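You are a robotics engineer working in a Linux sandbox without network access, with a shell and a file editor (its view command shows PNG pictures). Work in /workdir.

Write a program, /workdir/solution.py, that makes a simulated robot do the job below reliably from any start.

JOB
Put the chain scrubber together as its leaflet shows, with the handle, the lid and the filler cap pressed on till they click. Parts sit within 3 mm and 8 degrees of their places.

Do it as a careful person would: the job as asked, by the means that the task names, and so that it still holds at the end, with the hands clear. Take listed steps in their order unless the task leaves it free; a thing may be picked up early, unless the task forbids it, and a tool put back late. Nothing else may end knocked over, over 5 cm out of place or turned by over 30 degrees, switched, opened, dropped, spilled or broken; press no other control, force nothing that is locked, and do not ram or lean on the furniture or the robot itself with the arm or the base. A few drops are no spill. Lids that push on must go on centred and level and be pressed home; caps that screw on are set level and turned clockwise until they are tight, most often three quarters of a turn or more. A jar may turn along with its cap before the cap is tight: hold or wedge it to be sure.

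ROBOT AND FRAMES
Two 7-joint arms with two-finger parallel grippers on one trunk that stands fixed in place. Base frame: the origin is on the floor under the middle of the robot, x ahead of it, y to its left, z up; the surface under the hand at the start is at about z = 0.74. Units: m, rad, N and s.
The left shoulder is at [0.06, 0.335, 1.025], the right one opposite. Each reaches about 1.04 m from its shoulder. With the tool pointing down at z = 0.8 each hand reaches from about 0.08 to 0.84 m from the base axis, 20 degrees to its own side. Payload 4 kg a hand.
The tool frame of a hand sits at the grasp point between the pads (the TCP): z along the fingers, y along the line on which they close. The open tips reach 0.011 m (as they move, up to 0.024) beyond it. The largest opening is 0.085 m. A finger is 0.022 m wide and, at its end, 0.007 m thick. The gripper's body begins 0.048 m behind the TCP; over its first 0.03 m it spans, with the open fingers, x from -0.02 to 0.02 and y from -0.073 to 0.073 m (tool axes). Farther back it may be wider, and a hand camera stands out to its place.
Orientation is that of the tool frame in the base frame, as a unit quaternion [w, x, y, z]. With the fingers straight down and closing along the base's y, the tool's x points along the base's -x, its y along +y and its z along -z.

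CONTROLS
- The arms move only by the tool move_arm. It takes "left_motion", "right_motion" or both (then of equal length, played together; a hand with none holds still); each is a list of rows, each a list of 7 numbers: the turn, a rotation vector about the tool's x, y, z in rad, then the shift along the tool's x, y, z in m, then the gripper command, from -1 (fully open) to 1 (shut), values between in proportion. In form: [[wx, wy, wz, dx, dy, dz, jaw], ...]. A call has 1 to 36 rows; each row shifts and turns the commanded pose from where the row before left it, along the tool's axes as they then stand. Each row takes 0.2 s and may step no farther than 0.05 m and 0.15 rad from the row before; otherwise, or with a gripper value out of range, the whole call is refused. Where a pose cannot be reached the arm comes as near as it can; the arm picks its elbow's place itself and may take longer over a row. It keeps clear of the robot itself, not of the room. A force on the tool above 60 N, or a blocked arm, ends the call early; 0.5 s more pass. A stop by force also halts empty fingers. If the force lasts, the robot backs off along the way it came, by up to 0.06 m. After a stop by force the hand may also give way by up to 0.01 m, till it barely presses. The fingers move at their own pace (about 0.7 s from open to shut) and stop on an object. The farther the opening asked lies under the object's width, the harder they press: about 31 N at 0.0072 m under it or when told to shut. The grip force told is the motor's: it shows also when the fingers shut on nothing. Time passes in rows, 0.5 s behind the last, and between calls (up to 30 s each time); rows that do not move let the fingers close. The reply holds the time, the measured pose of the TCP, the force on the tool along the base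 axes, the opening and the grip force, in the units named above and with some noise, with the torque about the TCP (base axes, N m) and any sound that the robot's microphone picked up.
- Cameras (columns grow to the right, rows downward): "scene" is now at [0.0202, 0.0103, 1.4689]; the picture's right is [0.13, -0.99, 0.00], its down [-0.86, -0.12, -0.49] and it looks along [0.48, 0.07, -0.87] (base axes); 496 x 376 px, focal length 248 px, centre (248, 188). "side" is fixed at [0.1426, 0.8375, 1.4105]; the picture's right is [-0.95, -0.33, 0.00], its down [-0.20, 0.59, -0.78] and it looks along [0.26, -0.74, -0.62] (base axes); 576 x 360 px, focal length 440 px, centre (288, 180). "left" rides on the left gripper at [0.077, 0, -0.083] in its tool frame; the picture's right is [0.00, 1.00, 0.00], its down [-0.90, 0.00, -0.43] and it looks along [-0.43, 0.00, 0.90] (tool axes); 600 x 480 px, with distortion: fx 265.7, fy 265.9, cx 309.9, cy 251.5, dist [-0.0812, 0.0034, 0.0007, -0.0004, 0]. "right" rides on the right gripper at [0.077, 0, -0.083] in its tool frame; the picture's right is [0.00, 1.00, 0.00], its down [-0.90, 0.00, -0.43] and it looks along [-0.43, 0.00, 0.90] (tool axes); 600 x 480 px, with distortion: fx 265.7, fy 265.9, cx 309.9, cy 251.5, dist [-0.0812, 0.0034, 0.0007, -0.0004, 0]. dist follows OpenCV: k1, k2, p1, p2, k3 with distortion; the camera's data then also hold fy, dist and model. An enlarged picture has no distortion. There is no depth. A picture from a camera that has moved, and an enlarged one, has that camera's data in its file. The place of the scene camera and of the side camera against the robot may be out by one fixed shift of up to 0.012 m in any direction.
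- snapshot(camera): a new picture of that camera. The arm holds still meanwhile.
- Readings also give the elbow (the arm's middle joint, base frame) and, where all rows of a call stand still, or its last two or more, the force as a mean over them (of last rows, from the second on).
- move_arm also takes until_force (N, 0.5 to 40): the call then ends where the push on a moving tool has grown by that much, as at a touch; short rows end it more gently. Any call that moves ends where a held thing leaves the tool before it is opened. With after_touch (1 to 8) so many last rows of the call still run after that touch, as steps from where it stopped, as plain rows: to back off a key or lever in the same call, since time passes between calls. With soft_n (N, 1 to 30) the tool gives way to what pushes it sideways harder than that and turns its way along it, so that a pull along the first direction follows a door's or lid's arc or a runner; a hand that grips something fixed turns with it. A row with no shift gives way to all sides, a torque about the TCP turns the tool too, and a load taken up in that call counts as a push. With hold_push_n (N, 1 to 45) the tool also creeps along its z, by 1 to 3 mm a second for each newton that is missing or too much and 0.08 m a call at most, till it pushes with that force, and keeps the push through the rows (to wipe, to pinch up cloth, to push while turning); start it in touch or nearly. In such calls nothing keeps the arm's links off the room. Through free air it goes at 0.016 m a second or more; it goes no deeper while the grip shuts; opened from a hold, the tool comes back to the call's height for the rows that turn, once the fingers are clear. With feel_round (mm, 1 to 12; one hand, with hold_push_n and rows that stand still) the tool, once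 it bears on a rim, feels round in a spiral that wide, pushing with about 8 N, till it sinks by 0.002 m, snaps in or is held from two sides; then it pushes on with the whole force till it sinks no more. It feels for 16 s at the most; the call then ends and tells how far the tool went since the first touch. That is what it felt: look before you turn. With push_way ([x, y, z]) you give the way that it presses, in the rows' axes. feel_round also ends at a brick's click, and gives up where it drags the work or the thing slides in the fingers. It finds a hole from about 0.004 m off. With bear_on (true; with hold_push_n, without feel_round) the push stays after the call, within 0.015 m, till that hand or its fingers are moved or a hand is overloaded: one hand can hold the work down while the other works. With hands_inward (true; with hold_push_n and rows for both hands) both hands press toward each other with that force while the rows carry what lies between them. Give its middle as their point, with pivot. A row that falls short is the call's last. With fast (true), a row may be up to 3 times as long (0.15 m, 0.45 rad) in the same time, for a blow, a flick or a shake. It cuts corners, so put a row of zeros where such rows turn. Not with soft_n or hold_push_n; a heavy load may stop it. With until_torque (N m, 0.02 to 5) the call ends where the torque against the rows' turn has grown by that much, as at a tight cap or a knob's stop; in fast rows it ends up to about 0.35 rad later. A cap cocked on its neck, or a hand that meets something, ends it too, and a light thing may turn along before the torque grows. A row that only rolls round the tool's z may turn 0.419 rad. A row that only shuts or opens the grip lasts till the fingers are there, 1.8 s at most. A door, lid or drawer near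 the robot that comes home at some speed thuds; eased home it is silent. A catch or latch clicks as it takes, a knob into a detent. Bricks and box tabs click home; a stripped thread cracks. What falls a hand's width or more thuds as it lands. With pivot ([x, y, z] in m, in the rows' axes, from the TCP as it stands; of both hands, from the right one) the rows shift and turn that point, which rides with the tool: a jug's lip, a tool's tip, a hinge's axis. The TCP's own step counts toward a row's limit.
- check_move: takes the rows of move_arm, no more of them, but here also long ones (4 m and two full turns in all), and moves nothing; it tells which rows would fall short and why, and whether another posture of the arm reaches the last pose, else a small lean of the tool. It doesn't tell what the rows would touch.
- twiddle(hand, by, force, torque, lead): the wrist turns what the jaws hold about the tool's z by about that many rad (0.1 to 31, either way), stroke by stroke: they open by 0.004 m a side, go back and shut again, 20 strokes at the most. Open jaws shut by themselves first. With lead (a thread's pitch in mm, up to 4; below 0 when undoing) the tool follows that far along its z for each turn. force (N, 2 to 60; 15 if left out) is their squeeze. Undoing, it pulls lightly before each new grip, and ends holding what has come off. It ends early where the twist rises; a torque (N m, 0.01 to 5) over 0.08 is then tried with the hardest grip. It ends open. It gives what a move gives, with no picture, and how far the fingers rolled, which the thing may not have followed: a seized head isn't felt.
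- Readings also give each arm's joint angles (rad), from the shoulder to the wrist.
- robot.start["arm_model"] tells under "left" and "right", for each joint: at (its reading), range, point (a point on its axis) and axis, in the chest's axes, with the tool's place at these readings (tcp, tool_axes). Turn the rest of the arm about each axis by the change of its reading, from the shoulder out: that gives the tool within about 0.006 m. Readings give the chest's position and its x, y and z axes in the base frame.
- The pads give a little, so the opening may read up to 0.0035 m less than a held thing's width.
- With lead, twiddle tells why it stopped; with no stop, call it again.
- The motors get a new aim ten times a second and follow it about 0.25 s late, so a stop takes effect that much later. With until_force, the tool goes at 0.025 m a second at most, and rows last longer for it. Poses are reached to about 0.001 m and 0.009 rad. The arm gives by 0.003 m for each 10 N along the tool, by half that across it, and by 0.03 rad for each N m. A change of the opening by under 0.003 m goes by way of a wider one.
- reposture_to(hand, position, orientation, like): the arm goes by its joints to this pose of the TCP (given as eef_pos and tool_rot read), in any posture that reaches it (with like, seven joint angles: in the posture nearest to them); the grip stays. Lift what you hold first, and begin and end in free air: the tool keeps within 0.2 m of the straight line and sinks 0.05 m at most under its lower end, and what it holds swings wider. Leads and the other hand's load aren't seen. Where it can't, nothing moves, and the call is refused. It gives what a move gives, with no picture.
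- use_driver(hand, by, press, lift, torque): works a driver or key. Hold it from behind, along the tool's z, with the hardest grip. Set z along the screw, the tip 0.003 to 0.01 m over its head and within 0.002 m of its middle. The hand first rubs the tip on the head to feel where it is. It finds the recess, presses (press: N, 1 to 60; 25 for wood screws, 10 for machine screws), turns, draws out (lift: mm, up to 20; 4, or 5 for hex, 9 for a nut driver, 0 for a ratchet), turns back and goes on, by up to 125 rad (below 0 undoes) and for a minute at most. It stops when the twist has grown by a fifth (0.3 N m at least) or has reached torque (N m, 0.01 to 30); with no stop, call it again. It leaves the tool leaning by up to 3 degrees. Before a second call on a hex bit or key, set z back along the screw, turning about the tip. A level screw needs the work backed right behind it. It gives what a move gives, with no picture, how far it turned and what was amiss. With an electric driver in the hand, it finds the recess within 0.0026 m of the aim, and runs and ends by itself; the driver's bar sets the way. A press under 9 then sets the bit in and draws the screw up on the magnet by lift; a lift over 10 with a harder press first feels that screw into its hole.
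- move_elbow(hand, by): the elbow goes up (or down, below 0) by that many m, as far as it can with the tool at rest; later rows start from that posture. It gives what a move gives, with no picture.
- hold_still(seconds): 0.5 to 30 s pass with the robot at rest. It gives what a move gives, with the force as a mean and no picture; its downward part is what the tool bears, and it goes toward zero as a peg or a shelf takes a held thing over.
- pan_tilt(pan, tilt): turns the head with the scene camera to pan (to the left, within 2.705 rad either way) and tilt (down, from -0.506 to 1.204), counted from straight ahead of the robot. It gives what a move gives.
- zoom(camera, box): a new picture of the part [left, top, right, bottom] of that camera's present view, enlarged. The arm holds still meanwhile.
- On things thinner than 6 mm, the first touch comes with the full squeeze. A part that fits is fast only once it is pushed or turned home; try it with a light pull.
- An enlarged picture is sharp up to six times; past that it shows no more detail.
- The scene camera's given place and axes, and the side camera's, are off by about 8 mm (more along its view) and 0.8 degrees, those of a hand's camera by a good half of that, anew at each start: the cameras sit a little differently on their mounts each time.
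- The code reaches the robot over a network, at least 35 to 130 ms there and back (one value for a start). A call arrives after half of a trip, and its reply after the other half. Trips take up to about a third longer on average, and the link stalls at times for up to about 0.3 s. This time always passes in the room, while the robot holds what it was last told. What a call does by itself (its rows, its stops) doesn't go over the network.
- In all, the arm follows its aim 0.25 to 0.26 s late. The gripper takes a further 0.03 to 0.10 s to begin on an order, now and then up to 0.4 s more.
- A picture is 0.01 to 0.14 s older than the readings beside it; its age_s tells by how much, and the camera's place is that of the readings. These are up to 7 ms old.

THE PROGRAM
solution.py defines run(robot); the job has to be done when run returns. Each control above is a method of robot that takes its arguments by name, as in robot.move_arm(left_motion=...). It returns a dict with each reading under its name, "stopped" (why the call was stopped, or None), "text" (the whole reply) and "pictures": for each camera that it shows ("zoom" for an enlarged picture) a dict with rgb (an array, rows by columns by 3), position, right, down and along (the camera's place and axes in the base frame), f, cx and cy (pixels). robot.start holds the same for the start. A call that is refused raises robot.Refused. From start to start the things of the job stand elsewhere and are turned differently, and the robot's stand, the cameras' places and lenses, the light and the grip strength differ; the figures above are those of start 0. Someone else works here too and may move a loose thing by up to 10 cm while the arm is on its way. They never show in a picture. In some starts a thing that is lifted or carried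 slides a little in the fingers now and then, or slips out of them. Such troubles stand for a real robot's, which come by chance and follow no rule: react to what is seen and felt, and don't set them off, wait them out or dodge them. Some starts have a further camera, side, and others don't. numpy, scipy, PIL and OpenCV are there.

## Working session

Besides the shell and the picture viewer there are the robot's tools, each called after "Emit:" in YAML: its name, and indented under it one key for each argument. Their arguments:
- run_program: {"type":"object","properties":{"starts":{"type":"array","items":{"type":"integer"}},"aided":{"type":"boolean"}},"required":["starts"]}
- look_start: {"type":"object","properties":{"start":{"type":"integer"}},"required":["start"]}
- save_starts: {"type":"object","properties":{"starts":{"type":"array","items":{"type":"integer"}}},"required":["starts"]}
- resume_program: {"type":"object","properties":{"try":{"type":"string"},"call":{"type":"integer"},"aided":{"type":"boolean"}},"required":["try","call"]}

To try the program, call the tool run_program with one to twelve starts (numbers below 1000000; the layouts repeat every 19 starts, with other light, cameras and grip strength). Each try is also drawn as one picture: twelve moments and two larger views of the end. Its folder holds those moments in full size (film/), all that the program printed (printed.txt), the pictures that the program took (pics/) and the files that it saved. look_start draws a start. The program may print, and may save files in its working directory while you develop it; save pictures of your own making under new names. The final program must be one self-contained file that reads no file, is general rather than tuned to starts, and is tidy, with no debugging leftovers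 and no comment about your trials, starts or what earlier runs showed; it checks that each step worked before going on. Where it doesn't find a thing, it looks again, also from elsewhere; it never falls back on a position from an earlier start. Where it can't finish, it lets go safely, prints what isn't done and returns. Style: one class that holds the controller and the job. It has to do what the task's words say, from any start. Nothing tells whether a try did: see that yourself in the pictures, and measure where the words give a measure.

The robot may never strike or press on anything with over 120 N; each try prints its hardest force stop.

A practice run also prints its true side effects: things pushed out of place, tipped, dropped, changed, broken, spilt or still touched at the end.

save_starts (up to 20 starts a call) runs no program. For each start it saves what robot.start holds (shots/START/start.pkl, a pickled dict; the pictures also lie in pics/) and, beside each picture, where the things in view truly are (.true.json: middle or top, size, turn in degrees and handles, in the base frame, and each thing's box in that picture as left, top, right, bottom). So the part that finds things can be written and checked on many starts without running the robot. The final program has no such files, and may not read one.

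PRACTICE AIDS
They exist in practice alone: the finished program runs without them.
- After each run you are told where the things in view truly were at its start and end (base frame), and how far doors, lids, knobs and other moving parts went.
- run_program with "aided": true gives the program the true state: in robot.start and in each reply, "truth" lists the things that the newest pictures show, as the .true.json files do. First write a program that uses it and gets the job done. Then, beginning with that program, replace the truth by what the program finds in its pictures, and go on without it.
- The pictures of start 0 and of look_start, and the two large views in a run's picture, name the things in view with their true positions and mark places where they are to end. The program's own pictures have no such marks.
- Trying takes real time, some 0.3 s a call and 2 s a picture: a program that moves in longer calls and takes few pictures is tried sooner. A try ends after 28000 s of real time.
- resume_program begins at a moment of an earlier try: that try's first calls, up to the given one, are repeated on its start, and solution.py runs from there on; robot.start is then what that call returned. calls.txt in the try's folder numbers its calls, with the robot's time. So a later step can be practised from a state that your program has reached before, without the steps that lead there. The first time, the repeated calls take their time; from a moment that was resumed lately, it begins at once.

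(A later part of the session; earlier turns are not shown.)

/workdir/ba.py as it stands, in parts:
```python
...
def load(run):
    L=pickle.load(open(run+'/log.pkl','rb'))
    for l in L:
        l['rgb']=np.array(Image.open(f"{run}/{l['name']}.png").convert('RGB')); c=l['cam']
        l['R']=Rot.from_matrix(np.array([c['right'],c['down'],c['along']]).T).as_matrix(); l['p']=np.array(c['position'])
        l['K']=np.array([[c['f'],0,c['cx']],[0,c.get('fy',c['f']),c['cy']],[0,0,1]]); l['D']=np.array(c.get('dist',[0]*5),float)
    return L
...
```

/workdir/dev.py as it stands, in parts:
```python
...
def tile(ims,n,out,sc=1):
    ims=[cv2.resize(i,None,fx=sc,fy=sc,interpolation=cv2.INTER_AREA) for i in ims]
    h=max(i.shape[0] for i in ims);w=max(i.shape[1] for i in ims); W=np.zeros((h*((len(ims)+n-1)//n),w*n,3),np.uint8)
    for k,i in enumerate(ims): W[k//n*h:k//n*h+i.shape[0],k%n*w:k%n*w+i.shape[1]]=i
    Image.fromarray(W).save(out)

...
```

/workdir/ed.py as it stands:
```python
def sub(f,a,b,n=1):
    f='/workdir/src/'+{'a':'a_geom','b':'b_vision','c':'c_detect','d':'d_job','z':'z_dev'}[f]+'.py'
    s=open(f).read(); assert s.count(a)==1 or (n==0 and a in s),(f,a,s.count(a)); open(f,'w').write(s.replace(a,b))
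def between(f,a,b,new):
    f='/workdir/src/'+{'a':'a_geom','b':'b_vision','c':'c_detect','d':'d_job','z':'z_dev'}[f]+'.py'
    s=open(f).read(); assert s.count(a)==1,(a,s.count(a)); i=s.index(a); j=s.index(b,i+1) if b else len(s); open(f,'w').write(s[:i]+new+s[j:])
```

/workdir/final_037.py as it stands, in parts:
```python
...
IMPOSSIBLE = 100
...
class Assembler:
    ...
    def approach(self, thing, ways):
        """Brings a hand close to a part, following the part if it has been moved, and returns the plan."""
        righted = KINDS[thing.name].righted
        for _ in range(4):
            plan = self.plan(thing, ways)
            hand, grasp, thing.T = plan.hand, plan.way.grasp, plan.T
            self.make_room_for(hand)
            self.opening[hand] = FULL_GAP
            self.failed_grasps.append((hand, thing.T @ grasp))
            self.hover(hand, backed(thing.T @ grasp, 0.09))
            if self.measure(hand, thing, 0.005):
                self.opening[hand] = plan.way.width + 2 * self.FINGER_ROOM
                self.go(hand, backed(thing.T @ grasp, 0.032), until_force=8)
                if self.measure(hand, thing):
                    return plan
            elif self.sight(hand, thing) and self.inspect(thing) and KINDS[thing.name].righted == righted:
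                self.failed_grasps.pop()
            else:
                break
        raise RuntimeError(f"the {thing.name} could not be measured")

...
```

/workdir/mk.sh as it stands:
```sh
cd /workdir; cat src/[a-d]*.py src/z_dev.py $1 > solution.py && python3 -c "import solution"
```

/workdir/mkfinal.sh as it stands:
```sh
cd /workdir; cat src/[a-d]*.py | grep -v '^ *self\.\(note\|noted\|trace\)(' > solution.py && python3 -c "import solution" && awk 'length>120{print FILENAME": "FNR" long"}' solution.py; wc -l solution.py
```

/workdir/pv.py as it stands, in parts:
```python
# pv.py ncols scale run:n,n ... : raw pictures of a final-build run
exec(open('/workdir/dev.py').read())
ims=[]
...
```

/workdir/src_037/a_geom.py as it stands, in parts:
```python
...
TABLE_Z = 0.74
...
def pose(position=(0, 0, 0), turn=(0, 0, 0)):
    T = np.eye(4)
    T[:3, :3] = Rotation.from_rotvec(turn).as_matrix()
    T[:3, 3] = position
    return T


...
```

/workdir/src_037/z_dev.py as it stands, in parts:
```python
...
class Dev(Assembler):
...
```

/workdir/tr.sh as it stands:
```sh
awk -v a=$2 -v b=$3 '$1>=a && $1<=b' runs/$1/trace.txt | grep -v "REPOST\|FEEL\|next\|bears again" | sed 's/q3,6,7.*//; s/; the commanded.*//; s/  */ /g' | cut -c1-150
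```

View /workdir/v/a.png

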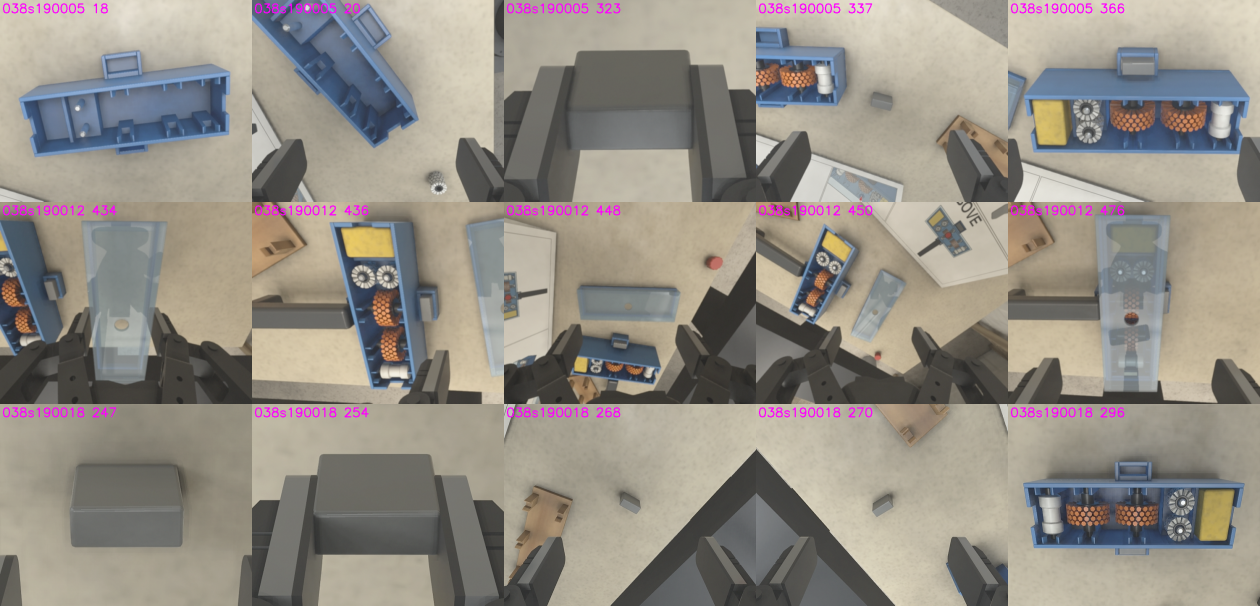

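```bash
cd /workdir && python3 - <<'E'
exec(open('ed.py').read())
sub('d', '''        for _ in range(4):
            plan = self.plan(thing, ways)
''', '''        for attempt in range(4):
            plan = self.plan(thing, ways)
            if attempt and plan.cost >= IMPOSSIBLE:
                raise RuntimeError(f"the {thing.name} has been moved to where the hand has no room")
''')
E
sh mk.sh
```

```text
(no output)
```

Emit:
run_program:
  starts: [190012]
  aided: true

```text
start 190012: the program ran to its end; ended at 599 s after 330 calls; force stops 0; side effects: none; picture: runs/039_start190012/film.png
truly, at the start (base frame, m): scrubber body middle [0.371, 0.023, 0.766], turned -174.0 degrees; brush wheel middle [0.373, 0.245, 0.765], turned -61.0 degrees; brush wheel middle [0.406, 0.186, 0.765], turned -61.0 degrees; guide roller middle [0.434, 0.135, 0.765], turned -61.0 degrees; side brush middle [0.39, 0.337, 0.75], turned -112.0 degrees; side brush middle [0.296, 0.404, 0.75], turned 91.0 degrees; wiper pad middle [0.563, 0.307, 0.754], turned -7.0 degrees; swarf magnet middle [0.312, 0.139, 0.751], turned 97.0 degrees; scrubber handle middle [0.348, -0.194, 0.76], turned 57.0 degrees; scrubber lid middle [0.366, -0.088, 0.751], turned 179.0 degrees; filler cap middle [0.273, -0.176, 0.748], turned 38.0 degrees; brush stand middle [0.402, 0.193, 0.754], turned -61.0 degrees; leaflet middle [0.596, 0.061, 0.873], turned -90.0 degrees; scrap tray middle [0.383, 0.565, 0.754], turned -90.0 degrees
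truly, at the end (base frame, m): scrubber body middle [0.373, 0.027, 0.766], turned -173.0 degrees; brush wheel middle [0.376, 0.03, 0.771], turned 6.0 degrees; brush wheel middle [0.338, 0.025, 0.771], turned 6.0 degrees; guide roller middle [0.311, 0.022, 0.778], turned -173.0 degrees; side brush middle [0.408, 0.024, 0.776], turned -161.0 degrees; side brush middle [0.406, 0.043, 0.776], turned 37.0 degrees; wiper pad middle [0.433, 0.037, 0.776], turned -173.0 degrees; swarf magnet middle [0.376, -0.003, 0.755], turned 6.0 degrees; scrubber handle middle [0.364, 0.105, 0.773], turned -173.0 degrees; scrubber lid middle [0.372, 0.029, 0.798], turned -173.0 degrees; filler cap middle [0.372, 0.029, 0.812], turned 47.0 degrees; scrap tray middle [0.383, 0.565, 0.754], turned -90.0 degrees; new gear middle [0.433, 0.655, 0.746], turned -90.0 degrees; leaflet middle [0.594, 0.77, 0.873], turned -90.0 degrees
steps 10
```

```bash
cd /workdir && cat > x10.py <<'E'

_prepare = Dev.prepare
def prepare(self):
    _prepare(self)
    pad = next((t for t in self.things if t.name == 'pad'), None)
    if not pad: pad = SimpleNamespace(name='pad', score=1, seat=None); self.things.append(pad)
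    pad.T = pose((0.563, 0.307, TABLE_Z), (0, 0, np.radians(-7)))
Dev.prepare = prepare
_install = Dev.install
def install(self, step):
    if step.name != 'pad': raise LookupError('nowhere (test ends)')
    _install(self, step)
Dev.install = install
E
sh mk.sh x10.py
```

```text
(no output)
```

Emit:
resume_program:
  try: "038_start190012"
  call: 50
  aided: true

```text
start 190012: the program crashed; ended at 97 s after 0 calls; force stops 0; side effects: none; picture: runs/040_start190012/film.png
truly, at the start (base frame, m): scrubber body middle [0.371, 0.023, 0.766], turned -174.0 degrees; brush wheel middle [0.373, 0.245, 0.765], turned -61.0 degrees; brush wheel middle [0.406, 0.186, 0.765], turned -61.0 degrees; guide roller middle [0.434, 0.135, 0.765], turned -61.0 degrees; side brush middle [0.39, 0.337, 0.75], turned -112.0 degrees; side brush middle [0.296, 0.404, 0.75], turned 91.0 degrees; wiper pad middle [0.563, 0.307, 0.754], turned -7.0 degrees; swarf magnet middle [0.312, 0.139, 0.751], turned 97.0 degrees; scrubber handle middle [0.348, -0.194, 0.76], turned 57.0 degrees; scrubber lid middle [0.366, -0.088, 0.751], turned 179.0 degrees; filler cap middle [0.273, -0.176, 0.748], turned 38.0 degrees; brush stand middle [0.402, 0.193, 0.754], turned -61.0 degrees; leaflet middle [0.596, 0.061, 0.873], turned -90.0 degrees; scrap tray middle [0.383, 0.565, 0.754], turned -90.0 degrees
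truly, at the end (base frame, m): scrubber body middle [0.371, 0.023, 0.766], turned -174.0 degrees; brush wheel middle [0.373, 0.245, 0.765], turned -61.0 degrees; brush wheel middle [0.406, 0.186, 0.765], turned -61.0 degrees; guide roller middle [0.434, 0.135, 0.765], turned -61.0 degrees; side brush middle [0.39, 0.337, 0.75], turned -112.0 degrees; side brush middle [0.296, 0.404, 0.75], turned 91.0 degrees; wiper pad middle [0.658, 0.318, 0.754], turned -15.0 degrees; swarf magnet middle [0.312, 0.139, 0.751], turned 97.0 degrees; scrubber handle middle [0.348, -0.194, 0.76], turned 57.0 degrees; scrubber lid middle [0.366, -0.088, 0.751], turned 179.0 degrees; filler cap middle [0.273, -0.176, 0.748], turned 38.0 degrees; brush stand middle [0.402, 0.193, 0.754], turned -61.0 degrees; leaflet middle [0.596, 0.061, 0.873], turned -90.0 degrees; scrap tray middle [0.383, 0.565, 0.754], turned -90.0 degrees; new gear middle [0.433, 0.655, 0.746], turned -90.0 degrees; leaflet middle [0.594, 0.77, 0.873], turned -90.0 degrees
Traceback (most recent call last):
  File "solution.py", line 1656, in run
    watchdog(2400); d = Dev(robot)
                        ~~~^^^^^^^
  File "solution.py", line 818, in __init__
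    self.given_mount = {hand: inv(self.tool(hand)) @ camera_pose(self.lens[hand]) for hand in HANDS}
                                                                 ~~~~~~~~~^^^^^^
KeyError: 'left'
```

```bash
cd /workdir && cat >> x10.py <<'E'
_run = run
def run(robot):
    pictures = {}
    for c in ('scene', 'left', 'right'):
        r = robot.snapshot(camera=c); pictures[c] = r['pictures'][c]
    robot.start.update(r); robot.start['pictures'] = pictures
    _run(robot)
E
sh mk.sh x10.py
```

```text
(no output)
```

Emit:
resume_program:
  try: "038_start190012"
  call: 50
  aided: true

```text
start 190012: the program ran to its end; ended at 361 s after 127 calls; force stops 0; side effects: none; picture: runs/041_start190012/film.png
truly, at the start (base frame, m): scrubber body middle [0.371, 0.023, 0.766], turned -174.0 degrees; brush wheel middle [0.373, 0.245, 0.765], turned -61.0 degrees; brush wheel middle [0.406, 0.186, 0.765], turned -61.0 degrees; guide roller middle [0.434, 0.135, 0.765], turned -61.0 degrees; side brush middle [0.39, 0.337, 0.75], turned -112.0 degrees; side brush middle [0.296, 0.404, 0.75], turned 91.0 degrees; wiper pad middle [0.563, 0.307, 0.754], turned -7.0 degrees; swarf magnet middle [0.312, 0.139, 0.751], turned 97.0 degrees; scrubber handle middle [0.348, -0.194, 0.76], turned 57.0 degrees; scrubber lid middle [0.366, -0.088, 0.751], turned 179.0 degrees; filler cap middle [0.273, -0.176, 0.748], turned 38.0 degrees; brush stand middle [0.402, 0.193, 0.754], turned -61.0 degrees; leaflet middle [0.596, 0.061, 0.873], turned -90.0 degrees; scrap tray middle [0.383, 0.565, 0.754], turned -90.0 degrees
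truly, at the end (base frame, m): scrubber body middle [0.373, 0.023, 0.766], turned -174.0 degrees; brush wheel middle [0.373, 0.245, 0.765], turned -61.0 degrees; brush wheel middle [0.406, 0.186, 0.765], turned -61.0 degrees; guide roller middle [0.434, 0.135, 0.765], turned -61.0 degrees; side brush middle [0.39, 0.337, 0.75], turned -112.0 degrees; side brush middle [0.296, 0.404, 0.75], turned 91.0 degrees; wiper pad middle [0.432, 0.031, 0.776], turned 6.0 degrees; swarf magnet middle [0.312, 0.139, 0.751], turned 97.0 degrees; scrubber handle middle [0.348, -0.194, 0.76], turned 57.0 degrees; scrubber lid middle [0.366, -0.088, 0.751], turned 179.0 degrees; filler cap middle [0.273, -0.176, 0.748], turned 38.0 degrees; scrap tray middle [0.383, 0.565, 0.754], turned -90.0 degrees; leaflet middle [0.594, 0.77, 0.873], turned -90.0 degrees
steps 1
55 Trouble: the pad has been moved to where the hand has no room.
72 rearrange pad
121 Giving up: nowhere (test ends).
124 Not done: brush, brush, wheel, wheel, roller, magnet, handle, lid, cap.
```

```bash
cd /workdir && sh tr.sh 041_start190012 44 300; grep SHORT runs/041_start190012/trace.txt
```

```text
46 stock body 0.90 | [-0.5 -0.1 0. ] 0.1 tilt 0; pad 0.86 | [-0.6 -1.4 0. ] -0.6 tilt 0; brush 0.70 | [-0.7 -1.4 0. ] 0.0 tilt 0; brush 0.58 | [-1.1 -
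46 plan pad 10.5 left -0.23 [0.563 0.307] -> pad
48 measure pad q0.00 d[0.1 3.5 0. ] | [-94.9 -7.5 0. ] 12.2 tilt 0
49 sight pad q0.96 d[95.3 10.4 0. ] | [ 0.3 -0.6 0. ] 1.0 tilt 0
55 inspect pad q0.88 d[ 0. 0.3 -0.3] | [ 0.4 -0.3 -0.3] 0.7 tilt 0
55 plan pad 238.3 left 0.23 [0.658 0.318] -> pad
55 Trouble: the pad has been moved to where the hand has no room.
66 stock body 0.90 | [-0.5 -0.1 0. ] 0.1 tilt 0; pad 0.92 | [-0.5 -1.4 0. ] -1.0 tilt 0; brush 0.70 | [-0.7 -1.2 0. ] 0.0 tilt 0; brush 0.63 | [-1. -0
72 inspect pad q0.87 d[ 0.9 1.2 -0.1] | [ 0.3 -0.2 -0.1] 0.5 tilt 0
72 plan pad 250.2 left 0.23 [0.658 0.318] -> pad
72 rearrange pad
72 plan pad 241.8 left 0.61 [0.658 0.318] -> pad
74 measure pad q1.00 d[ 0. -0. 0.] | [ 0.3 -0.2 -0.1] 0.6 tilt 0
76 measure pad q1.00 d[-0.2 0.1 0. ] | [ 0.1 -0.2 -0.1] 0.5 tilt 0
81 gripped d [ 0.3 -0. 0.7] F [-0.2, -0.5, 0.4] gap 0.037 
83 held pad q1.00 d[-0.1 0. -0.3] | [-0.9 -0.1 -0.6] 0.7 tilt 0
94 inspect pad q0.90 d[ 1.4 -0.5 0.1] | [-0.3 0.1 0.1] 0.6 tilt 0
94 plan pad 0.5 left 0.00 [0.478 0.359] -> pad
96 measure pad q1.00 d[ 0.1 -0.1 0. ] | [-0.2 0.1 0.1] 0.1 tilt 0
98 measure pad q1.00 d[ 0.2 -0. 0. ] | [-0. 0. 0.1] 0.1 tilt 0
103 gripped d [ 0.1 -0. -0.1] F [-0.3, -0.4, 0.6] gap 0.0209 
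105 held pad q1.00 d[ 0.2 -0.1 0.3] | [ 0.1 -0.3 0.6] 0.5 tilt 0
107 measure body q0.96 d[-0. -0.2 0. ] | [-0.5 -0.3 0. ] 0.3 tilt 0
108 held pad q1.00 d[-0.1 0.1 -0. ] | [ 0. -0. 0.6] 0.3 tilt 0
112 lowered True d [ 2.8 -0.7 15.4] F [0.0, 0.3, -0.4] gap 0.0209 
116 measure body q0.94 d[2. 0.3 0. ] | [-0.5 0. 0. ] 0.4 tilt 0
120 pressed pad False d [ 0.5 -1.4 -0.5] F [-0.2, -0.2, 0.3] gap 0.0 
121 Giving up: nowhere (test ends).
124 Not done: brush, brush, wheel, wheel, roller, magnet, handle, lid, cap.
```

```bash
cd /workdir && sh mkfinal.sh && diff final_037.py solution.py; cp solution.py final_042.py; cp -r src src_042
```

```text
1558 solution.py
1270c1270
<         for _ in range(4):
---
>         for attempt in range(4):
1271a1272,1273
>             if attempt and plan.cost >= IMPOSSIBLE:
>                 raise RuntimeError(f"the {thing.name} has been moved to where the hand has no room")
```

Emit:
run_program:
  starts: [760000,760001,760002,760003,760004,760005,760006,760007,760008,760009,760010,760011]

```text
start 760000: the program ran to its end; ended at 534 s after 330 calls; force stops 0; side effects: none; picture: runs/042_start760000/film.png
truly, at the start (base frame, m): scrubber body middle [0.356, 0.031, 0.766], turned 180.0 degrees; brush wheel middle [0.436, 0.358, 0.765], turned -94.0 degrees; brush wheel middle [0.431, 0.29, 0.765], turned -94.0 degrees; guide roller middle [0.427, 0.232, 0.765], turned -94.0 degrees; side brush middle [0.402, 0.467, 0.75], turned 173.0 degrees; side brush middle [0.445, 0.107, 0.75], turned -120.0 degrees; wiper pad middle [0.397, 0.175, 0.754], turned 22.0 degrees; swarf magnet middle [0.321, 0.39, 0.751], turned -164.0 degrees; scrubber handle middle [0.321, -0.236, 0.76], turned -143.0 degrees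; scrubber lid middle [0.383, -0.108, 0.751], turned 27.0 degrees; filler cap middle [0.447, 0.151, 0.748], turned 0.0 degrees; leaflet middle [0.593, 0.77, 0.873], turned -90.0 degrees; new gear middle [0.433, 0.655, 0.746], turned -90.0 degrees; scrap tray middle [0.383, 0.565, 0.754], turned -90.0 degrees; leaflet middle [0.597, 0.118, 0.873], turned -89.0 degrees; brush stand middle [0.432, 0.298, 0.754], turned -94.0 degrees
truly, at the end (base frame, m): scrubber body middle [0.357, 0.031, 0.766], turned 180.0 degrees; brush wheel middle [0.322, 0.034, 0.771], turned -179.0 degrees; brush wheel middle [0.36, 0.034, 0.771], turned 179.0 degrees; guide roller middle [0.295, 0.034, 0.778], turned -180.0 degrees; side brush middle [0.392, 0.044, 0.776], turned 102.0 degrees; side brush middle [0.393, 0.024, 0.776], turned -132.0 degrees; wiper pad middle [0.418, 0.033, 0.776], turned 1.0 degrees; swarf magnet middle [0.357, 0.001, 0.755], turned 180.0 degrees; scrubber handle middle [0.357, 0.11, 0.773], turned -180.0 degrees; scrubber lid middle [0.357, 0.034, 0.798], turned 0.0 degrees; filler cap middle [0.357, 0.034, 0.812], turned 1.0 degrees; scrap tray middle [0.383, 0.565, 0.754], turned -90.0 degrees; new gear middle [0.433, 0.655, 0.746], turned -90.0 degrees; leaflet middle [0.593, 0.77, 0.873], turned -90.0 degrees; brush stand middle [0.431, 0.298, 0.754], turned -94.0 degrees
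The chain scrubber is assembled.

start 760001: the program ran to its end; ended at 589 s after 331 calls; force stops 0; side effects: none; picture: runs/042_start760001/film.png
truly, at the start (base frame, m): scrubber body middle [0.402, -0.041, 0.766], turned 7.0 degrees; brush wheel middle [0.493, 0.279, 0.765], turned -89.0 degrees; brush wheel middle [0.495, 0.211, 0.765], turned -89.0 degrees; guide roller middle [0.496, 0.153, 0.765], turned -89.0 degrees; side brush middle [0.35, 0.298, 0.75], turned 120.0 degrees; side brush middle [0.369, 0.155, 0.75], turned -141.0 degrees; wiper pad middle [0.437, 0.404, 0.754], turned -147.0 degrees; swarf magnet middle [0.408, 0.132, 0.751], turned -92.0 degrees; scrubber handle middle [0.423, -0.224, 0.76], turned -108.0 degrees; scrubber lid middle [0.59, -0.211, 0.751], turned 160.0 degrees; filler cap middle [0.436, 0.255, 0.748], turned 99.0 degrees; scrap tray middle [0.433, 0.515, 0.754], turned -90.0 degrees; new gear middle [0.483, 0.605, 0.746], turned -90.0 degrees; brush stand middle [0.494, 0.22, 0.754], turned -89.0 degrees; leaflet middle [0.642, 0.089, 0.873], turned -88.0 degrees; leaflet middle [0.643, 0.72, 0.873], turned -90.0 degrees
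truly, at the end (base frame, m): scrubber body middle [0.401, -0.038, 0.766], turned 7.0 degrees; brush wheel middle [0.398, -0.041, 0.771], turned -173.0 degrees; brush wheel middle [0.436, -0.036, 0.771], turned -173.0 degrees; guide roller middle [0.463, -0.032, 0.778], turned -174.0 degrees; side brush middle [0.368, -0.055, 0.776], turned 76.0 degrees; side brush middle [0.365, -0.035, 0.776], turned -171.0 degrees; wiper pad middle [0.341, -0.048, 0.776], turned -172.0 degrees; swarf magnet middle [0.397, -0.008, 0.755], turned -172.0 degrees; scrubber handle middle [0.411, -0.116, 0.773], turned 7.0 degrees; scrubber lid middle [0.402, -0.04, 0.798], turned -173.0 degrees; filler cap middle [0.402, -0.04, 0.812], turned 76.0 degrees; new gear middle [0.483, 0.605, 0.746], turned -90.0 degrees; scrap tray middle [0.433, 0.515, 0.754], turned -90.0 degrees; leaflet middle [0.643, 0.72, 0.873], turned -90.0 degrees
The chain scrubber is assembled.

start 760002: the program ran to its end; ended at 638 s after 351 calls; force stops 0; side effects: none; picture: runs/042_start760002/film.png
truly, at the start (base frame, m): scrubber body middle [0.415, 0.078, 0.766], turned -70.0 degrees; brush wheel middle [0.456, 0.351, 0.765], turned -93.0 degrees; brush wheel middle [0.453, 0.283, 0.765], turned -93.0 degrees; guide roller middle [0.45, 0.225, 0.765], turned -93.0 degrees; side brush middle [0.341, 0.296, 0.75], turned -125.0 degrees; side brush middle [0.362, -0.061, 0.75], turned 166.0 degrees; wiper pad middle [0.369, 0.228, 0.754], turned -115.0 degrees; swarf magnet middle [0.53, 0.299, 0.751], turned 96.0 degrees; scrubber handle middle [0.531, -0.277, 0.76], turned -150.0 degrees; scrubber lid middle [0.43, -0.14, 0.751], turned -83.0 degrees; filler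 cap middle [0.32, -0.164, 0.748], turned -38.0 degrees; brush stand middle [0.453, 0.292, 0.754], turned -93.0 degrees; scrap tray middle [0.383, 0.515, 0.754], turned -90.0 degrees; leaflet middle [0.596, 0.036, 0.873], turned -89.0 degrees; new gear middle [0.433, 0.605, 0.746], turned -90.0 degrees; leaflet middle [0.593, 0.72, 0.873], turned -90.0 degrees
truly, at the end (base frame, m): scrubber body middle [0.415, 0.083, 0.766], turned -70.0 degrees; brush wheel middle [0.425, 0.049, 0.771], turned -70.0 degrees; brush wheel middle [0.412, 0.084, 0.771], turned -70.0 degrees; guide roller middle [0.434, 0.024, 0.778], turned -70.0 degrees; side brush middle [0.392, 0.111, 0.776], turned -157.0 degrees; side brush middle [0.41, 0.118, 0.776], turned -172.0 degrees; wiper pad middle [0.393, 0.138, 0.776], turned -70.0 degrees; swarf magnet middle [0.443, 0.093, 0.755], turned -70.0 degrees; scrubber handle middle [0.341, 0.056, 0.773], turned -70.0 degrees; scrubber lid middle [0.413, 0.082, 0.799], turned -70.0 degrees; filler cap middle [0.413, 0.082, 0.813], turned -17.0 degrees; new gear middle [0.433, 0.605, 0.746], turned -90.0 degrees; scrap tray middle [0.383, 0.515, 0.754], turned -90.0 degrees; leaflet middle [0.593, 0.72, 0.873], turned -90.0 degrees
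The chain scrubber is assembled.

start 760003: the program ran to its end; ended at 572 s after 334 calls; force stops 0; side effects: none; picture: runs/042_start760003/film.png
truly, at the start (base frame, m): scrubber body middle [0.285, -0.088, 0.766], turned -34.0 degrees; brush wheel middle [0.37, 0.205, 0.765], turned -80.0 degrees; brush wheel middle [0.382, 0.138, 0.765], turned -80.0 degrees; guide roller middle [0.392, 0.081, 0.765], turned -80.0 degrees; side brush middle [0.23, 0.103, 0.75], turned -7.0 degrees; side brush middle [0.406, -0.042, 0.75], turned 111.0 degrees; wiper pad middle [0.316, 0.029, 0.754], turned 70.0 degrees; swarf magnet middle [0.45, 0.274, 0.751], turned -54.0 degrees; scrubber handle middle [0.3, -0.387, 0.76], turned -137.0 degrees; scrubber lid middle [0.39, -0.284, 0.751], turned 93.0 degrees; filler cap middle [0.402, -0.096, 0.748], turned 148.0 degrees; leaflet middle [0.542, -0.054, 0.873], turned -91.0 degrees; brush stand middle [0.38, 0.147, 0.754], turned -80.0 degrees
truly, at the end (base frame, m): scrubber body middle [0.283, -0.088, 0.766], turned -34.0 degrees; brush wheel middle [0.311, -0.11, 0.771], turned -34.0 degrees; brush wheel middle [0.279, -0.088, 0.771], turned -34.0 degrees; guide roller middle [0.333, -0.125, 0.778], turned -35.0 degrees; side brush middle [0.247, -0.078, 0.776], turned -8.0 degrees; side brush middle [0.259, -0.062, 0.776], turned 145.0 degrees; wiper pad middle [0.231, -0.057, 0.776], turned 146.0 degrees; swarf magnet middle [0.3, -0.063, 0.755], turned -34.0 degrees; scrubber handle middle [0.239, -0.153, 0.773], turned -34.0 degrees; scrubber lid middle [0.282, -0.09, 0.798], turned 146.0 degrees; filler cap middle [0.282, -0.09, 0.812], turned 142.0 degrees; leaflet middle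 [0.543, 0.62, 0.873], turned -90.0 degrees; new gear middle [0.383, 0.505, 0.746], turned -90.0 degrees; scrap tray middle [0.333, 0.415, 0.754], turned -90.0 degrees
The chain scrubber is assembled.

start 760004: the program ran to its end; ended at 690 s after 373 calls; force stops 0; side effects: none; picture: runs/042_start760004/film.png
truly, at the start (base frame, m): scrubber body middle [0.47, 0.11, 0.766], turned -94.0 degrees; brush wheel middle [0.446, 0.394, 0.765], turned -101.0 degrees; brush wheel middle [0.433, 0.327, 0.765], turned -101.0 degrees; guide roller middle [0.422, 0.27, 0.765], turned -101.0 degrees; side brush middle [0.389, 0.134, 0.75], turned 129.0 degrees; side brush middle [0.352, 0.462, 0.75], turned 82.0 degrees; wiper pad middle [0.348, 0.512, 0.754], turned -83.0 degrees; swarf magnet middle [0.333, 0.355, 0.751], turned 25.0 degrees; scrubber handle middle [0.399, -0.091, 0.76], turned -21.0 degrees; scrubber lid middle [0.478, -0.069, 0.751], turned -95.0 degrees; filler cap middle [0.385, 0.054, 0.748], turned -140.0 degrees; brush stand middle [0.435, 0.336, 0.754], turned -101.0 degrees; scrap tray middle [0.433, 0.565, 0.754], turned -90.0 degrees; new gear middle [0.483, 0.655, 0.746], turned -90.0 degrees; leaflet middle [0.639, 0.165, 0.873], turned -87.0 degrees; leaflet middle [0.644, 0.77, 0.873], turned -90.0 degrees
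truly, at the end (base frame, m): scrubber body middle [0.455, 0.034, 0.766], turned -114.0 degrees; brush wheel middle [0.439, 0.003, 0.771], turned -115.0 degrees; brush wheel middle [0.454, 0.038, 0.771], turned -113.0 degrees; guide roller middle [0.428, -0.021, 0.778], turned -113.0 degrees; side brush middle [0.476, 0.063, 0.776], turned 106.0 degrees; side brush middle [0.458, 0.071, 0.776], turned -1.0 degrees; wiper pad middle [0.476, 0.091, 0.776], turned -114.0 degrees; swarf magnet middle [0.482, 0.022, 0.755], turned -114.0 degrees; scrubber handle middle [0.383, 0.066, 0.773], turned -113.0 degrees; scrubber lid middle [0.453, 0.035, 0.798], turned -114.0 degrees; filler cap middle [0.453, 0.035, 0.812], turned -125.0 degrees; scrap tray middle [0.433, 0.565, 0.754], turned -90.0 degrees; new gear middle [0.483, 0.655, 0.746], turned -90.0 degrees; leaflet middle [0.644, 0.77, 0.873], turned -90.0 degrees; brush stand middle [0.435, 0.336, 0.754], turned -101.0 degrees
Trouble: the cap could not be measured.
The chain scrubber is assembled.

start 760005: the program ran to its end; ended at 549 s after 330 calls; force stops 0; side effects: none; picture: runs/042_start760005/film.png
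truly, at the start (base frame, m): scrubber body middle [0.463, -0.047, 0.766], turned 120.0 degrees; brush wheel middle [0.475, 0.257, 0.765], turned -93.0 degrees; brush wheel middle [0.472, 0.189, 0.765], turned -93.0 degrees; guide roller middle [0.469, 0.131, 0.765], turned -93.0 degrees; side brush middle [0.424, 0.072, 0.75], turned -158.0 degrees; side brush middle [0.469, -0.194, 0.75], turned 9.0 degrees; wiper pad middle [0.542, 0.288, 0.754], turned -115.0 degrees; swarf magnet middle [0.623, 0.209, 0.751], turned -99.0 degrees; scrubber handle middle [0.44, -0.333, 0.76], turned -32.0 degrees; scrubber lid middle [0.537, -0.264, 0.751], turned -90.0 degrees; filler cap middle [0.442, -0.246, 0.748], turned -67.0 degrees; brush stand middle [0.472, 0.197, 0.754], turned -93.0 degrees; leaflet middle [0.685, -0.09, 0.873], turned -88.0 degrees; scrap tray middle [0.483, 0.415, 0.754], turned -90.0 degrees
truly, at the end (base frame, m): scrubber body middle [0.463, -0.047, 0.766], turned 120.0 degrees; brush wheel middle [0.466, -0.049, 0.771], turned -60.0 degrees; brush wheel middle [0.447, -0.016, 0.771], turned -61.0 degrees; guide roller middle [0.434, 0.007, 0.778], turned -59.0 degrees; side brush middle [0.475, -0.081, 0.776], turned -164.0 degrees; side brush middle [0.492, -0.071, 0.776], turned 3.0 degrees; wiper pad middle [0.495, -0.099, 0.776], turned 118.0 degrees; swarf magnet middle [0.437, -0.063, 0.755], turned -60.0 degrees; scrubber handle middle [0.531, -0.008, 0.773], turned 120.0 degrees; scrubber lid middle [0.465, -0.046, 0.798], turned -60.0 degrees; filler cap middle [0.465, -0.046, 0.812], turned -37.0 degrees; new gear middle [0.533, 0.505, 0.746], turned -90.0 degrees; scrap tray middle [0.483, 0.415, 0.754], turned -90.0 degrees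; leaflet middle [0.693, 0.62, 0.873], turned -90.0 degrees
The chain scrubber is assembled.

start 760006: the program ran to its end; ended at 574 s after 330 calls; force stops 0; side effects: none; picture: runs/042_start760006/film.png
truly, at the start (base frame, m): scrubber body middle [0.36, 0.131, 0.766], turned -92.0 degrees; brush wheel middle [0.37, 0.371, 0.765], turned -83.0 degrees; brush wheel middle [0.379, 0.304, 0.765], turned -83.0 degrees; guide roller middle [0.386, 0.246, 0.765], turned -83.0 degrees; side brush middle [0.443, 0.436, 0.75], turned 132.0 degrees; side brush middle [0.352, -0.015, 0.75], turned 118.0 degrees; wiper pad middle [0.295, 0.334, 0.754], turned -115.0 degrees; swarf magnet middle [0.303, 0.417, 0.751], turned -87.0 degrees; scrubber handle middle [0.258, -0.127, 0.76], turned 125.0 degrees; scrubber lid middle [0.416, -0.138, 0.751], turned -6.0 degrees; filler cap middle [0.31, 0.001, 0.748], turned 85.0 degrees; leaflet middle [0.544, 0.15, 0.873], turned -90.0 degrees; leaflet middle [0.544, 0.82, 0.873], turned -90.0 degrees; scrap tray middle [0.333, 0.615, 0.754], turned -90.0 degrees; new gear middle [0.383, 0.705, 0.746], turned -90.0 degrees; brush stand middle [0.378, 0.312, 0.754], turned -83.0 degrees
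truly, at the end (base frame, m): scrubber body middle [0.358, 0.134, 0.766], turned -93.0 degrees; brush wheel middle [0.354, 0.099, 0.771], turned -93.0 degrees; brush wheel middle [0.356, 0.137, 0.771], turned -92.0 degrees; guide roller middle [0.353, 0.073, 0.778], turned -92.0 degrees; side brush middle [0.347, 0.17, 0.776], turned 95.0 degrees; side brush middle [0.367, 0.169, 0.776], turned 137.0 degrees; wiper pad middle [0.358, 0.195, 0.776], turned -91.0 degrees; swarf magnet middle [0.387, 0.133, 0.755], turned -93.0 degrees; scrubber handle middle [0.279, 0.138, 0.773], turned -93.0 degrees; scrubber lid middle [0.355, 0.134, 0.798], turned 87.0 degrees; filler cap middle [0.355, 0.134, 0.812], turned 82.0 degrees; scrap tray middle [0.333, 0.615, 0.754], turned -90.0 degrees; new gear middle [0.383, 0.705, 0.746], turned -90.0 degrees; leaflet middle [0.544, 0.82, 0.873], turned -90.0 degrees; brush stand middle [0.378, 0.312, 0.754], turned -83.0 degrees
The chain scrubber is assembled.

start 760007: the program ran to its end; ended at 557 s after 331 calls; force stops 0; side effects: none; picture: runs/042_start760007/film.png
truly, at the start (base frame, m): scrubber body middle [0.323, 0.015, 0.766], turned -160.0 degrees; brush wheel middle [0.315, 0.344, 0.765], turned -73.0 degrees; brush wheel middle [0.334, 0.279, 0.765], turned -73.0 degrees; guide roller middle [0.351, 0.223, 0.765], turned -73.0 degrees; side brush middle [0.286, 0.128, 0.75], turned 41.0 degrees; side brush middle [0.281, -0.133, 0.75], turned -154.0 degrees; wiper pad middle [0.411, 0.478, 0.754], turned 36.0 degrees; swarf magnet middle [0.449, 0.348, 0.751], turned 114.0 degrees; scrubber handle middle [0.419, -0.311, 0.76], turned -123.0 degrees; scrubber lid middle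 [0.311, -0.213, 0.751], turned -165.0 degrees; filler cap middle [0.351, -0.106, 0.748], turned 103.0 degrees; leaflet middle [0.538, 0.008, 0.873], turned -88.0 degrees; scrap tray middle [0.333, 0.515, 0.754], turned -90.0 degrees; leaflet middle [0.544, 0.72, 0.873], turned -90.0 degrees; new gear middle [0.383, 0.605, 0.746], turned -90.0 degrees; brush stand middle [0.332, 0.287, 0.754], turned -73.0 degrees
truly, at the end (base frame, m): scrubber body middle [0.324, 0.015, 0.766], turned -160.0 degrees; brush wheel middle [0.291, 0.005, 0.771], turned -159.0 degrees; brush wheel middle [0.327, 0.018, 0.771], turned -160.0 degrees; guide roller middle [0.266, -0.004, 0.778], turned -159.0 degrees; side brush middle [0.353, 0.038, 0.776], turned 29.0 degrees; side brush middle [0.36, 0.02, 0.776], turned -128.0 degrees; wiper pad middle [0.381, 0.037, 0.776], turned 20.0 degrees; swarf magnet middle [0.335, -0.013, 0.755], turned 21.0 degrees; scrubber handle middle [0.297, 0.089, 0.773], turned -160.0 degrees; scrubber lid middle [0.323, 0.017, 0.798], turned -160.0 degrees; filler cap middle [0.323, 0.017, 0.812], turned 124.0 degrees; new gear middle [0.383, 0.605, 0.746], turned -90.0 degrees; leaflet middle [0.544, 0.72, 0.873], turned -90.0 degrees; scrap tray middle [0.333, 0.515, 0.754], turned -90.0 degrees; brush stand middle [0.331, 0.287, 0.754], turned -73.0 degrees
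The chain scrubber is assembled.

start 760008: the program ran to its end; ended at 604 s after 332 calls; force stops 0; side effects: none; picture: runs/042_start760008/film.png
truly, at the start (base frame, m): scrubber body middle [0.303, 0.125, 0.766], turned 170.0 degrees; brush wheel middle [0.396, 0.412, 0.765], turned -92.0 degrees; brush wheel middle [0.394, 0.344, 0.765], turned -92.0 degrees; guide roller middle [0.392, 0.286, 0.765], turned -92.0 degrees; side brush middle [0.308, 0.516, 0.75], turned -94.0 degrees; side brush middle [0.247, 0.375, 0.75], turned -43.0 degrees; wiper pad middle [0.316, 0.225, 0.754], turned -94.0 degrees; swarf magnet middle [0.372, 0.207, 0.751], turned -89.0 degrees; scrubber handle middle [0.43, -0.156, 0.76], turned 60.0 degrees; scrubber lid middle [0.313, -0.023, 0.751], turned -61.0 degrees; filler cap middle [0.348, -0.187, 0.748], turned 44.0 degrees; leaflet middle [0.538, 0.175, 0.873], turned -90.0 degrees; brush stand middle [0.394, 0.353, 0.754], turned -92.0 degrees; scrap tray middle [0.333, 0.615, 0.754], turned -90.0 degrees; new gear middle [0.383, 0.705, 0.746], turned -90.0 degrees
truly, at the end (base frame, m): scrubber body middle [0.301, 0.127, 0.766], turned 167.0 degrees; brush wheel middle [0.268, 0.138, 0.771], turned 168.0 degrees; brush wheel middle [0.305, 0.129, 0.771], turned 167.0 degrees; guide roller middle [0.242, 0.143, 0.778], turned 167.0 degrees; side brush middle [0.334, 0.113, 0.776], turned -157.0 degrees; side brush middle [0.338, 0.131, 0.776], turned -78.0 degrees; wiper pad middle [0.36, 0.116, 0.776], turned 167.0 degrees; swarf magnet middle [0.295, 0.098, 0.755], turned 167.0 degrees; scrubber handle middle [0.319, 0.204, 0.773], turned 167.0 degrees; scrubber lid middle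 [0.302, 0.13, 0.798], turned -13.0 degrees; filler cap middle [0.302, 0.13, 0.812], turned 89.0 degrees; scrap tray middle [0.333, 0.615, 0.754], turned -90.0 degrees; new gear middle [0.383, 0.705, 0.746], turned -90.0 degrees; leaflet middle [0.544, 0.82, 0.873], turned -90.0 degrees; brush stand middle [0.394, 0.351, 0.754], turned -92.0 degrees
The chain scrubber is assembled.

start 760009: the program ran to its end; ended at 708 s after 364 calls; force stops 0; side effects: none; picture: runs/042_start760009/film.png
truly, at the start (base frame, m): scrubber body middle [0.362, 0.066, 0.766], turned 66.0 degrees; brush wheel middle [0.395, 0.372, 0.765], turned -97.0 degrees; brush wheel middle [0.387, 0.304, 0.765], turned -97.0 degrees; guide roller middle [0.379, 0.247, 0.765], turned -97.0 degrees; side brush middle [0.455, 0.088, 0.75], turned 149.0 degrees; side brush middle [0.523, 0.426, 0.75], turned 102.0 degrees; wiper pad middle [0.473, 0.372, 0.754], turned 83.0 degrees; swarf magnet middle [0.617, 0.376, 0.751], turned -97.0 degrees; scrubber handle middle [0.405, -0.131, 0.76], turned -62.0 degrees; scrubber lid middle [0.37, -0.217, 0.751], turned -10.0 degrees; filler cap middle [0.527, -0.173, 0.748], turned 137.0 degrees; leaflet middle [0.588, 0.101, 0.873], turned -92.0 degrees; brush stand middle [0.388, 0.313, 0.754], turned -97.0 degrees; scrap tray middle [0.383, 0.565, 0.754], turned -90.0 degrees
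truly, at the end (base frame, m): scrubber body middle [0.359, 0.072, 0.766], turned 67.0 degrees; brush wheel middle [0.375, 0.103, 0.771], turned -113.0 degrees; brush wheel middle [0.36, 0.068, 0.771], turned -113.0 degrees; guide roller middle [0.386, 0.127, 0.778], turned -113.0 degrees; side brush middle [0.357, 0.034, 0.776], turned 160.0 degrees; side brush middle [0.339, 0.042, 0.776], turned 47.0 degrees; wiper pad middle [0.34, 0.015, 0.776], turned 67.0 degrees; swarf magnet middle [0.331, 0.084, 0.755], turned 67.0 degrees; scrubber handle middle [0.432, 0.042, 0.773], turned 67.0 degrees; scrubber lid middle [0.362, 0.071, 0.798], turned 68.0 degrees; filler cap middle [0.362, 0.071, 0.812], turned 172.0 degrees; scrap tray middle [0.383, 0.565, 0.754], turned -90.0 degrees; new gear middle [0.433, 0.655, 0.746], turned -90.0 degrees; leaflet middle [0.593, 0.77, 0.873], turned -90.0 degrees; brush stand middle [0.387, 0.312, 0.754], turned -97.0 degrees
The chain scrubber is assembled.

start 760010: the program ran to its end; ended at 619 s after 354 calls; force stops 0; side effects: none; picture: runs/042_start760010/film.png
truly, at the start (base frame, m): scrubber body middle [0.326, -0.014, 0.766], turned -68.0 degrees; brush wheel middle [0.432, 0.408, 0.765], turned -91.0 degrees; brush wheel middle [0.431, 0.34, 0.765], turned -91.0 degrees; guide roller middle [0.43, 0.282, 0.765], turned -91.0 degrees; side brush middle [0.512, 0.428, 0.75], turned -76.0 degrees; side brush middle [0.304, 0.391, 0.75], turned 146.0 degrees; wiper pad middle [0.33, 0.158, 0.754], turned 161.0 degrees; swarf magnet middle [0.276, 0.121, 0.751], turned -91.0 degrees; scrubber handle middle [0.406, -0.249, 0.76], turned -124.0 degrees; scrubber lid middle [0.433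, -0.095, 0.751], turned -90.0 degrees; filler cap middle [0.331, -0.174, 0.748], turned 115.0 degrees; leaflet middle [0.581, 0.147, 0.873], turned -92.0 degrees; brush stand middle [0.431, 0.348, 0.754], turned -91.0 degrees; scrap tray middle [0.383, 0.565, 0.754], turned -90.0 degrees
truly, at the end (base frame, m): scrubber body middle [0.326, -0.014, 0.766], turned -63.0 degrees; brush wheel middle [0.34, -0.046, 0.771], turned 117.0 degrees; brush wheel middle [0.322, -0.012, 0.771], turned -63.0 degrees; guide roller middle [0.352, -0.07, 0.778], turned -62.0 degrees; side brush middle [0.299, 0.012, 0.776], turned -147.0 degrees; side brush middle [0.317, 0.021, 0.776], turned 88.0 degrees; wiper pad middle [0.296, 0.038, 0.776], turned 117.0 degrees; swarf magnet middle [0.353, 0.0, 0.755], turned 117.0 degrees; scrubber handle middle [0.256, -0.05, 0.773], turned -63.0 degrees; scrubber lid middle [0.323, -0.015, 0.798], turned -63.0 degrees; filler cap middle [0.323, -0.015, 0.812], turned 152.0 degrees; scrap tray middle [0.383, 0.565, 0.754], turned -90.0 degrees; new gear middle [0.433, 0.655, 0.746], turned -90.0 degrees; leaflet middle [0.593, 0.77, 0.873], turned -90.0 degrees; brush stand middle [0.431, 0.348, 0.754], turned -91.0 degrees
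The chain scrubber is assembled.

start 760011: the program ran to its end; ended at 576 s after 341 calls; force stops 0; side effects: none; picture: runs/042_start760011/film.png
truly, at the start (base frame, m): scrubber body middle [0.425, 0.096, 0.766], turned -164.0 degrees; brush wheel middle [0.449, 0.338, 0.765], turned -114.0 degrees; brush wheel middle [0.422, 0.276, 0.765], turned -114.0 degrees; guide roller middle [0.398, 0.223, 0.765], turned -114.0 degrees; side brush middle [0.366, -0.024, 0.75], turned -78.0 degrees; side brush middle [0.503, 0.01, 0.75], turned 160.0 degrees; wiper pad middle [0.323, 0.252, 0.754], turned 111.0 degrees; swarf magnet middle [0.547, 0.349, 0.751], turned 104.0 degrees; scrubber handle middle [0.354, -0.125, 0.76], turned -161.0 degrees; scrubber lid middle [0.462, -0.137, 0.751], turned -64.0 degrees; filler cap middle [0.522, -0.266, 0.748], turned -141.0 degrees; brush stand middle [0.425, 0.283, 0.754], turned -114.0 degrees; leaflet middle [0.643, 0.099, 0.873], turned -93.0 degrees; scrap tray middle [0.433, 0.565, 0.754], turned -90.0 degrees; new gear middle [0.483, 0.655, 0.746], turned -90.0 degrees
truly, at the end (base frame, m): scrubber body middle [0.427, 0.06, 0.766], turned -163.0 degrees; brush wheel middle [0.393, 0.052, 0.771], turned -163.0 degrees; brush wheel middle [0.429, 0.063, 0.771], turned -164.0 degrees; guide roller middle [0.367, 0.044, 0.778], turned -164.0 degrees; side brush middle [0.463, 0.063, 0.776], turned -65.0 degrees; side brush middle [0.457, 0.082, 0.776], turned 179.0 degrees; wiper pad middle [0.483, 0.08, 0.776], turned 17.0 degrees; swarf magnet middle [0.435, 0.031, 0.755], turned -163.0 degrees; scrubber handle middle [0.404, 0.135, 0.773], turned -163.0 degrees; scrubber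 lid middle [0.426, 0.062, 0.798], turned 17.0 degrees; filler cap middle [0.426, 0.062, 0.812], turned -105.0 degrees; scrap tray middle [0.433, 0.565, 0.754], turned -90.0 degrees; new gear middle [0.483, 0.655, 0.746], turned -90.0 degrees; leaflet middle [0.644, 0.77, 0.873], turned -90.0 degrees
The chain scrubber is assembled.
```

```bash
cd /workdir; ls runs/042_start760004/pics | grep png | sed 's/_zoom.png//; s/_scene.png/S/' | tr '\n' ' '; python3 - <<'E'
exec(open('/workdir/dev.py').read())
ims=[]
for f in sorted(glob.glob('runs/042_start760004/pics/*_zoom.png')):
    n=f.split('/')[-1][:3]
    if json.load(open(f[:-3]+'json'))['position'][2]>1.3: continue
    im=cv2.resize((255*(np.asarray(Image.open(f).convert('RGB'))/255)**0.7).astype(np.uint8),(115,92),interpolation=cv2.INTER_AREA); cv2.putText(im,n,(2,12),0,0.45,(255,0,255),1); ims.append(im)
tile(ims,12,'v/a.png')
E
```

```text
000_left.png 000_right.png 000S 000_side.png 009S 010 011 012 013 014 015 018 019 021 024 026 029 035 036 038 041 043 046 049S 050 051 052 053 054 055 058 060 069 071 072 082 091 093 101 103 104 115 124 126 134 136 137 146 154 156 164 166 167 179 187 189 196 198 199 208 216 218 225 228 229 237 245 247 254 257 258 266 275 277 280 283 285 292 294 295 304 311 313 321 323 324 333 341 343 346 347 351S 352 353 354 355 356 357 359 361 363 366 376 378 380 383 385 387 394 396 397 406 
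```

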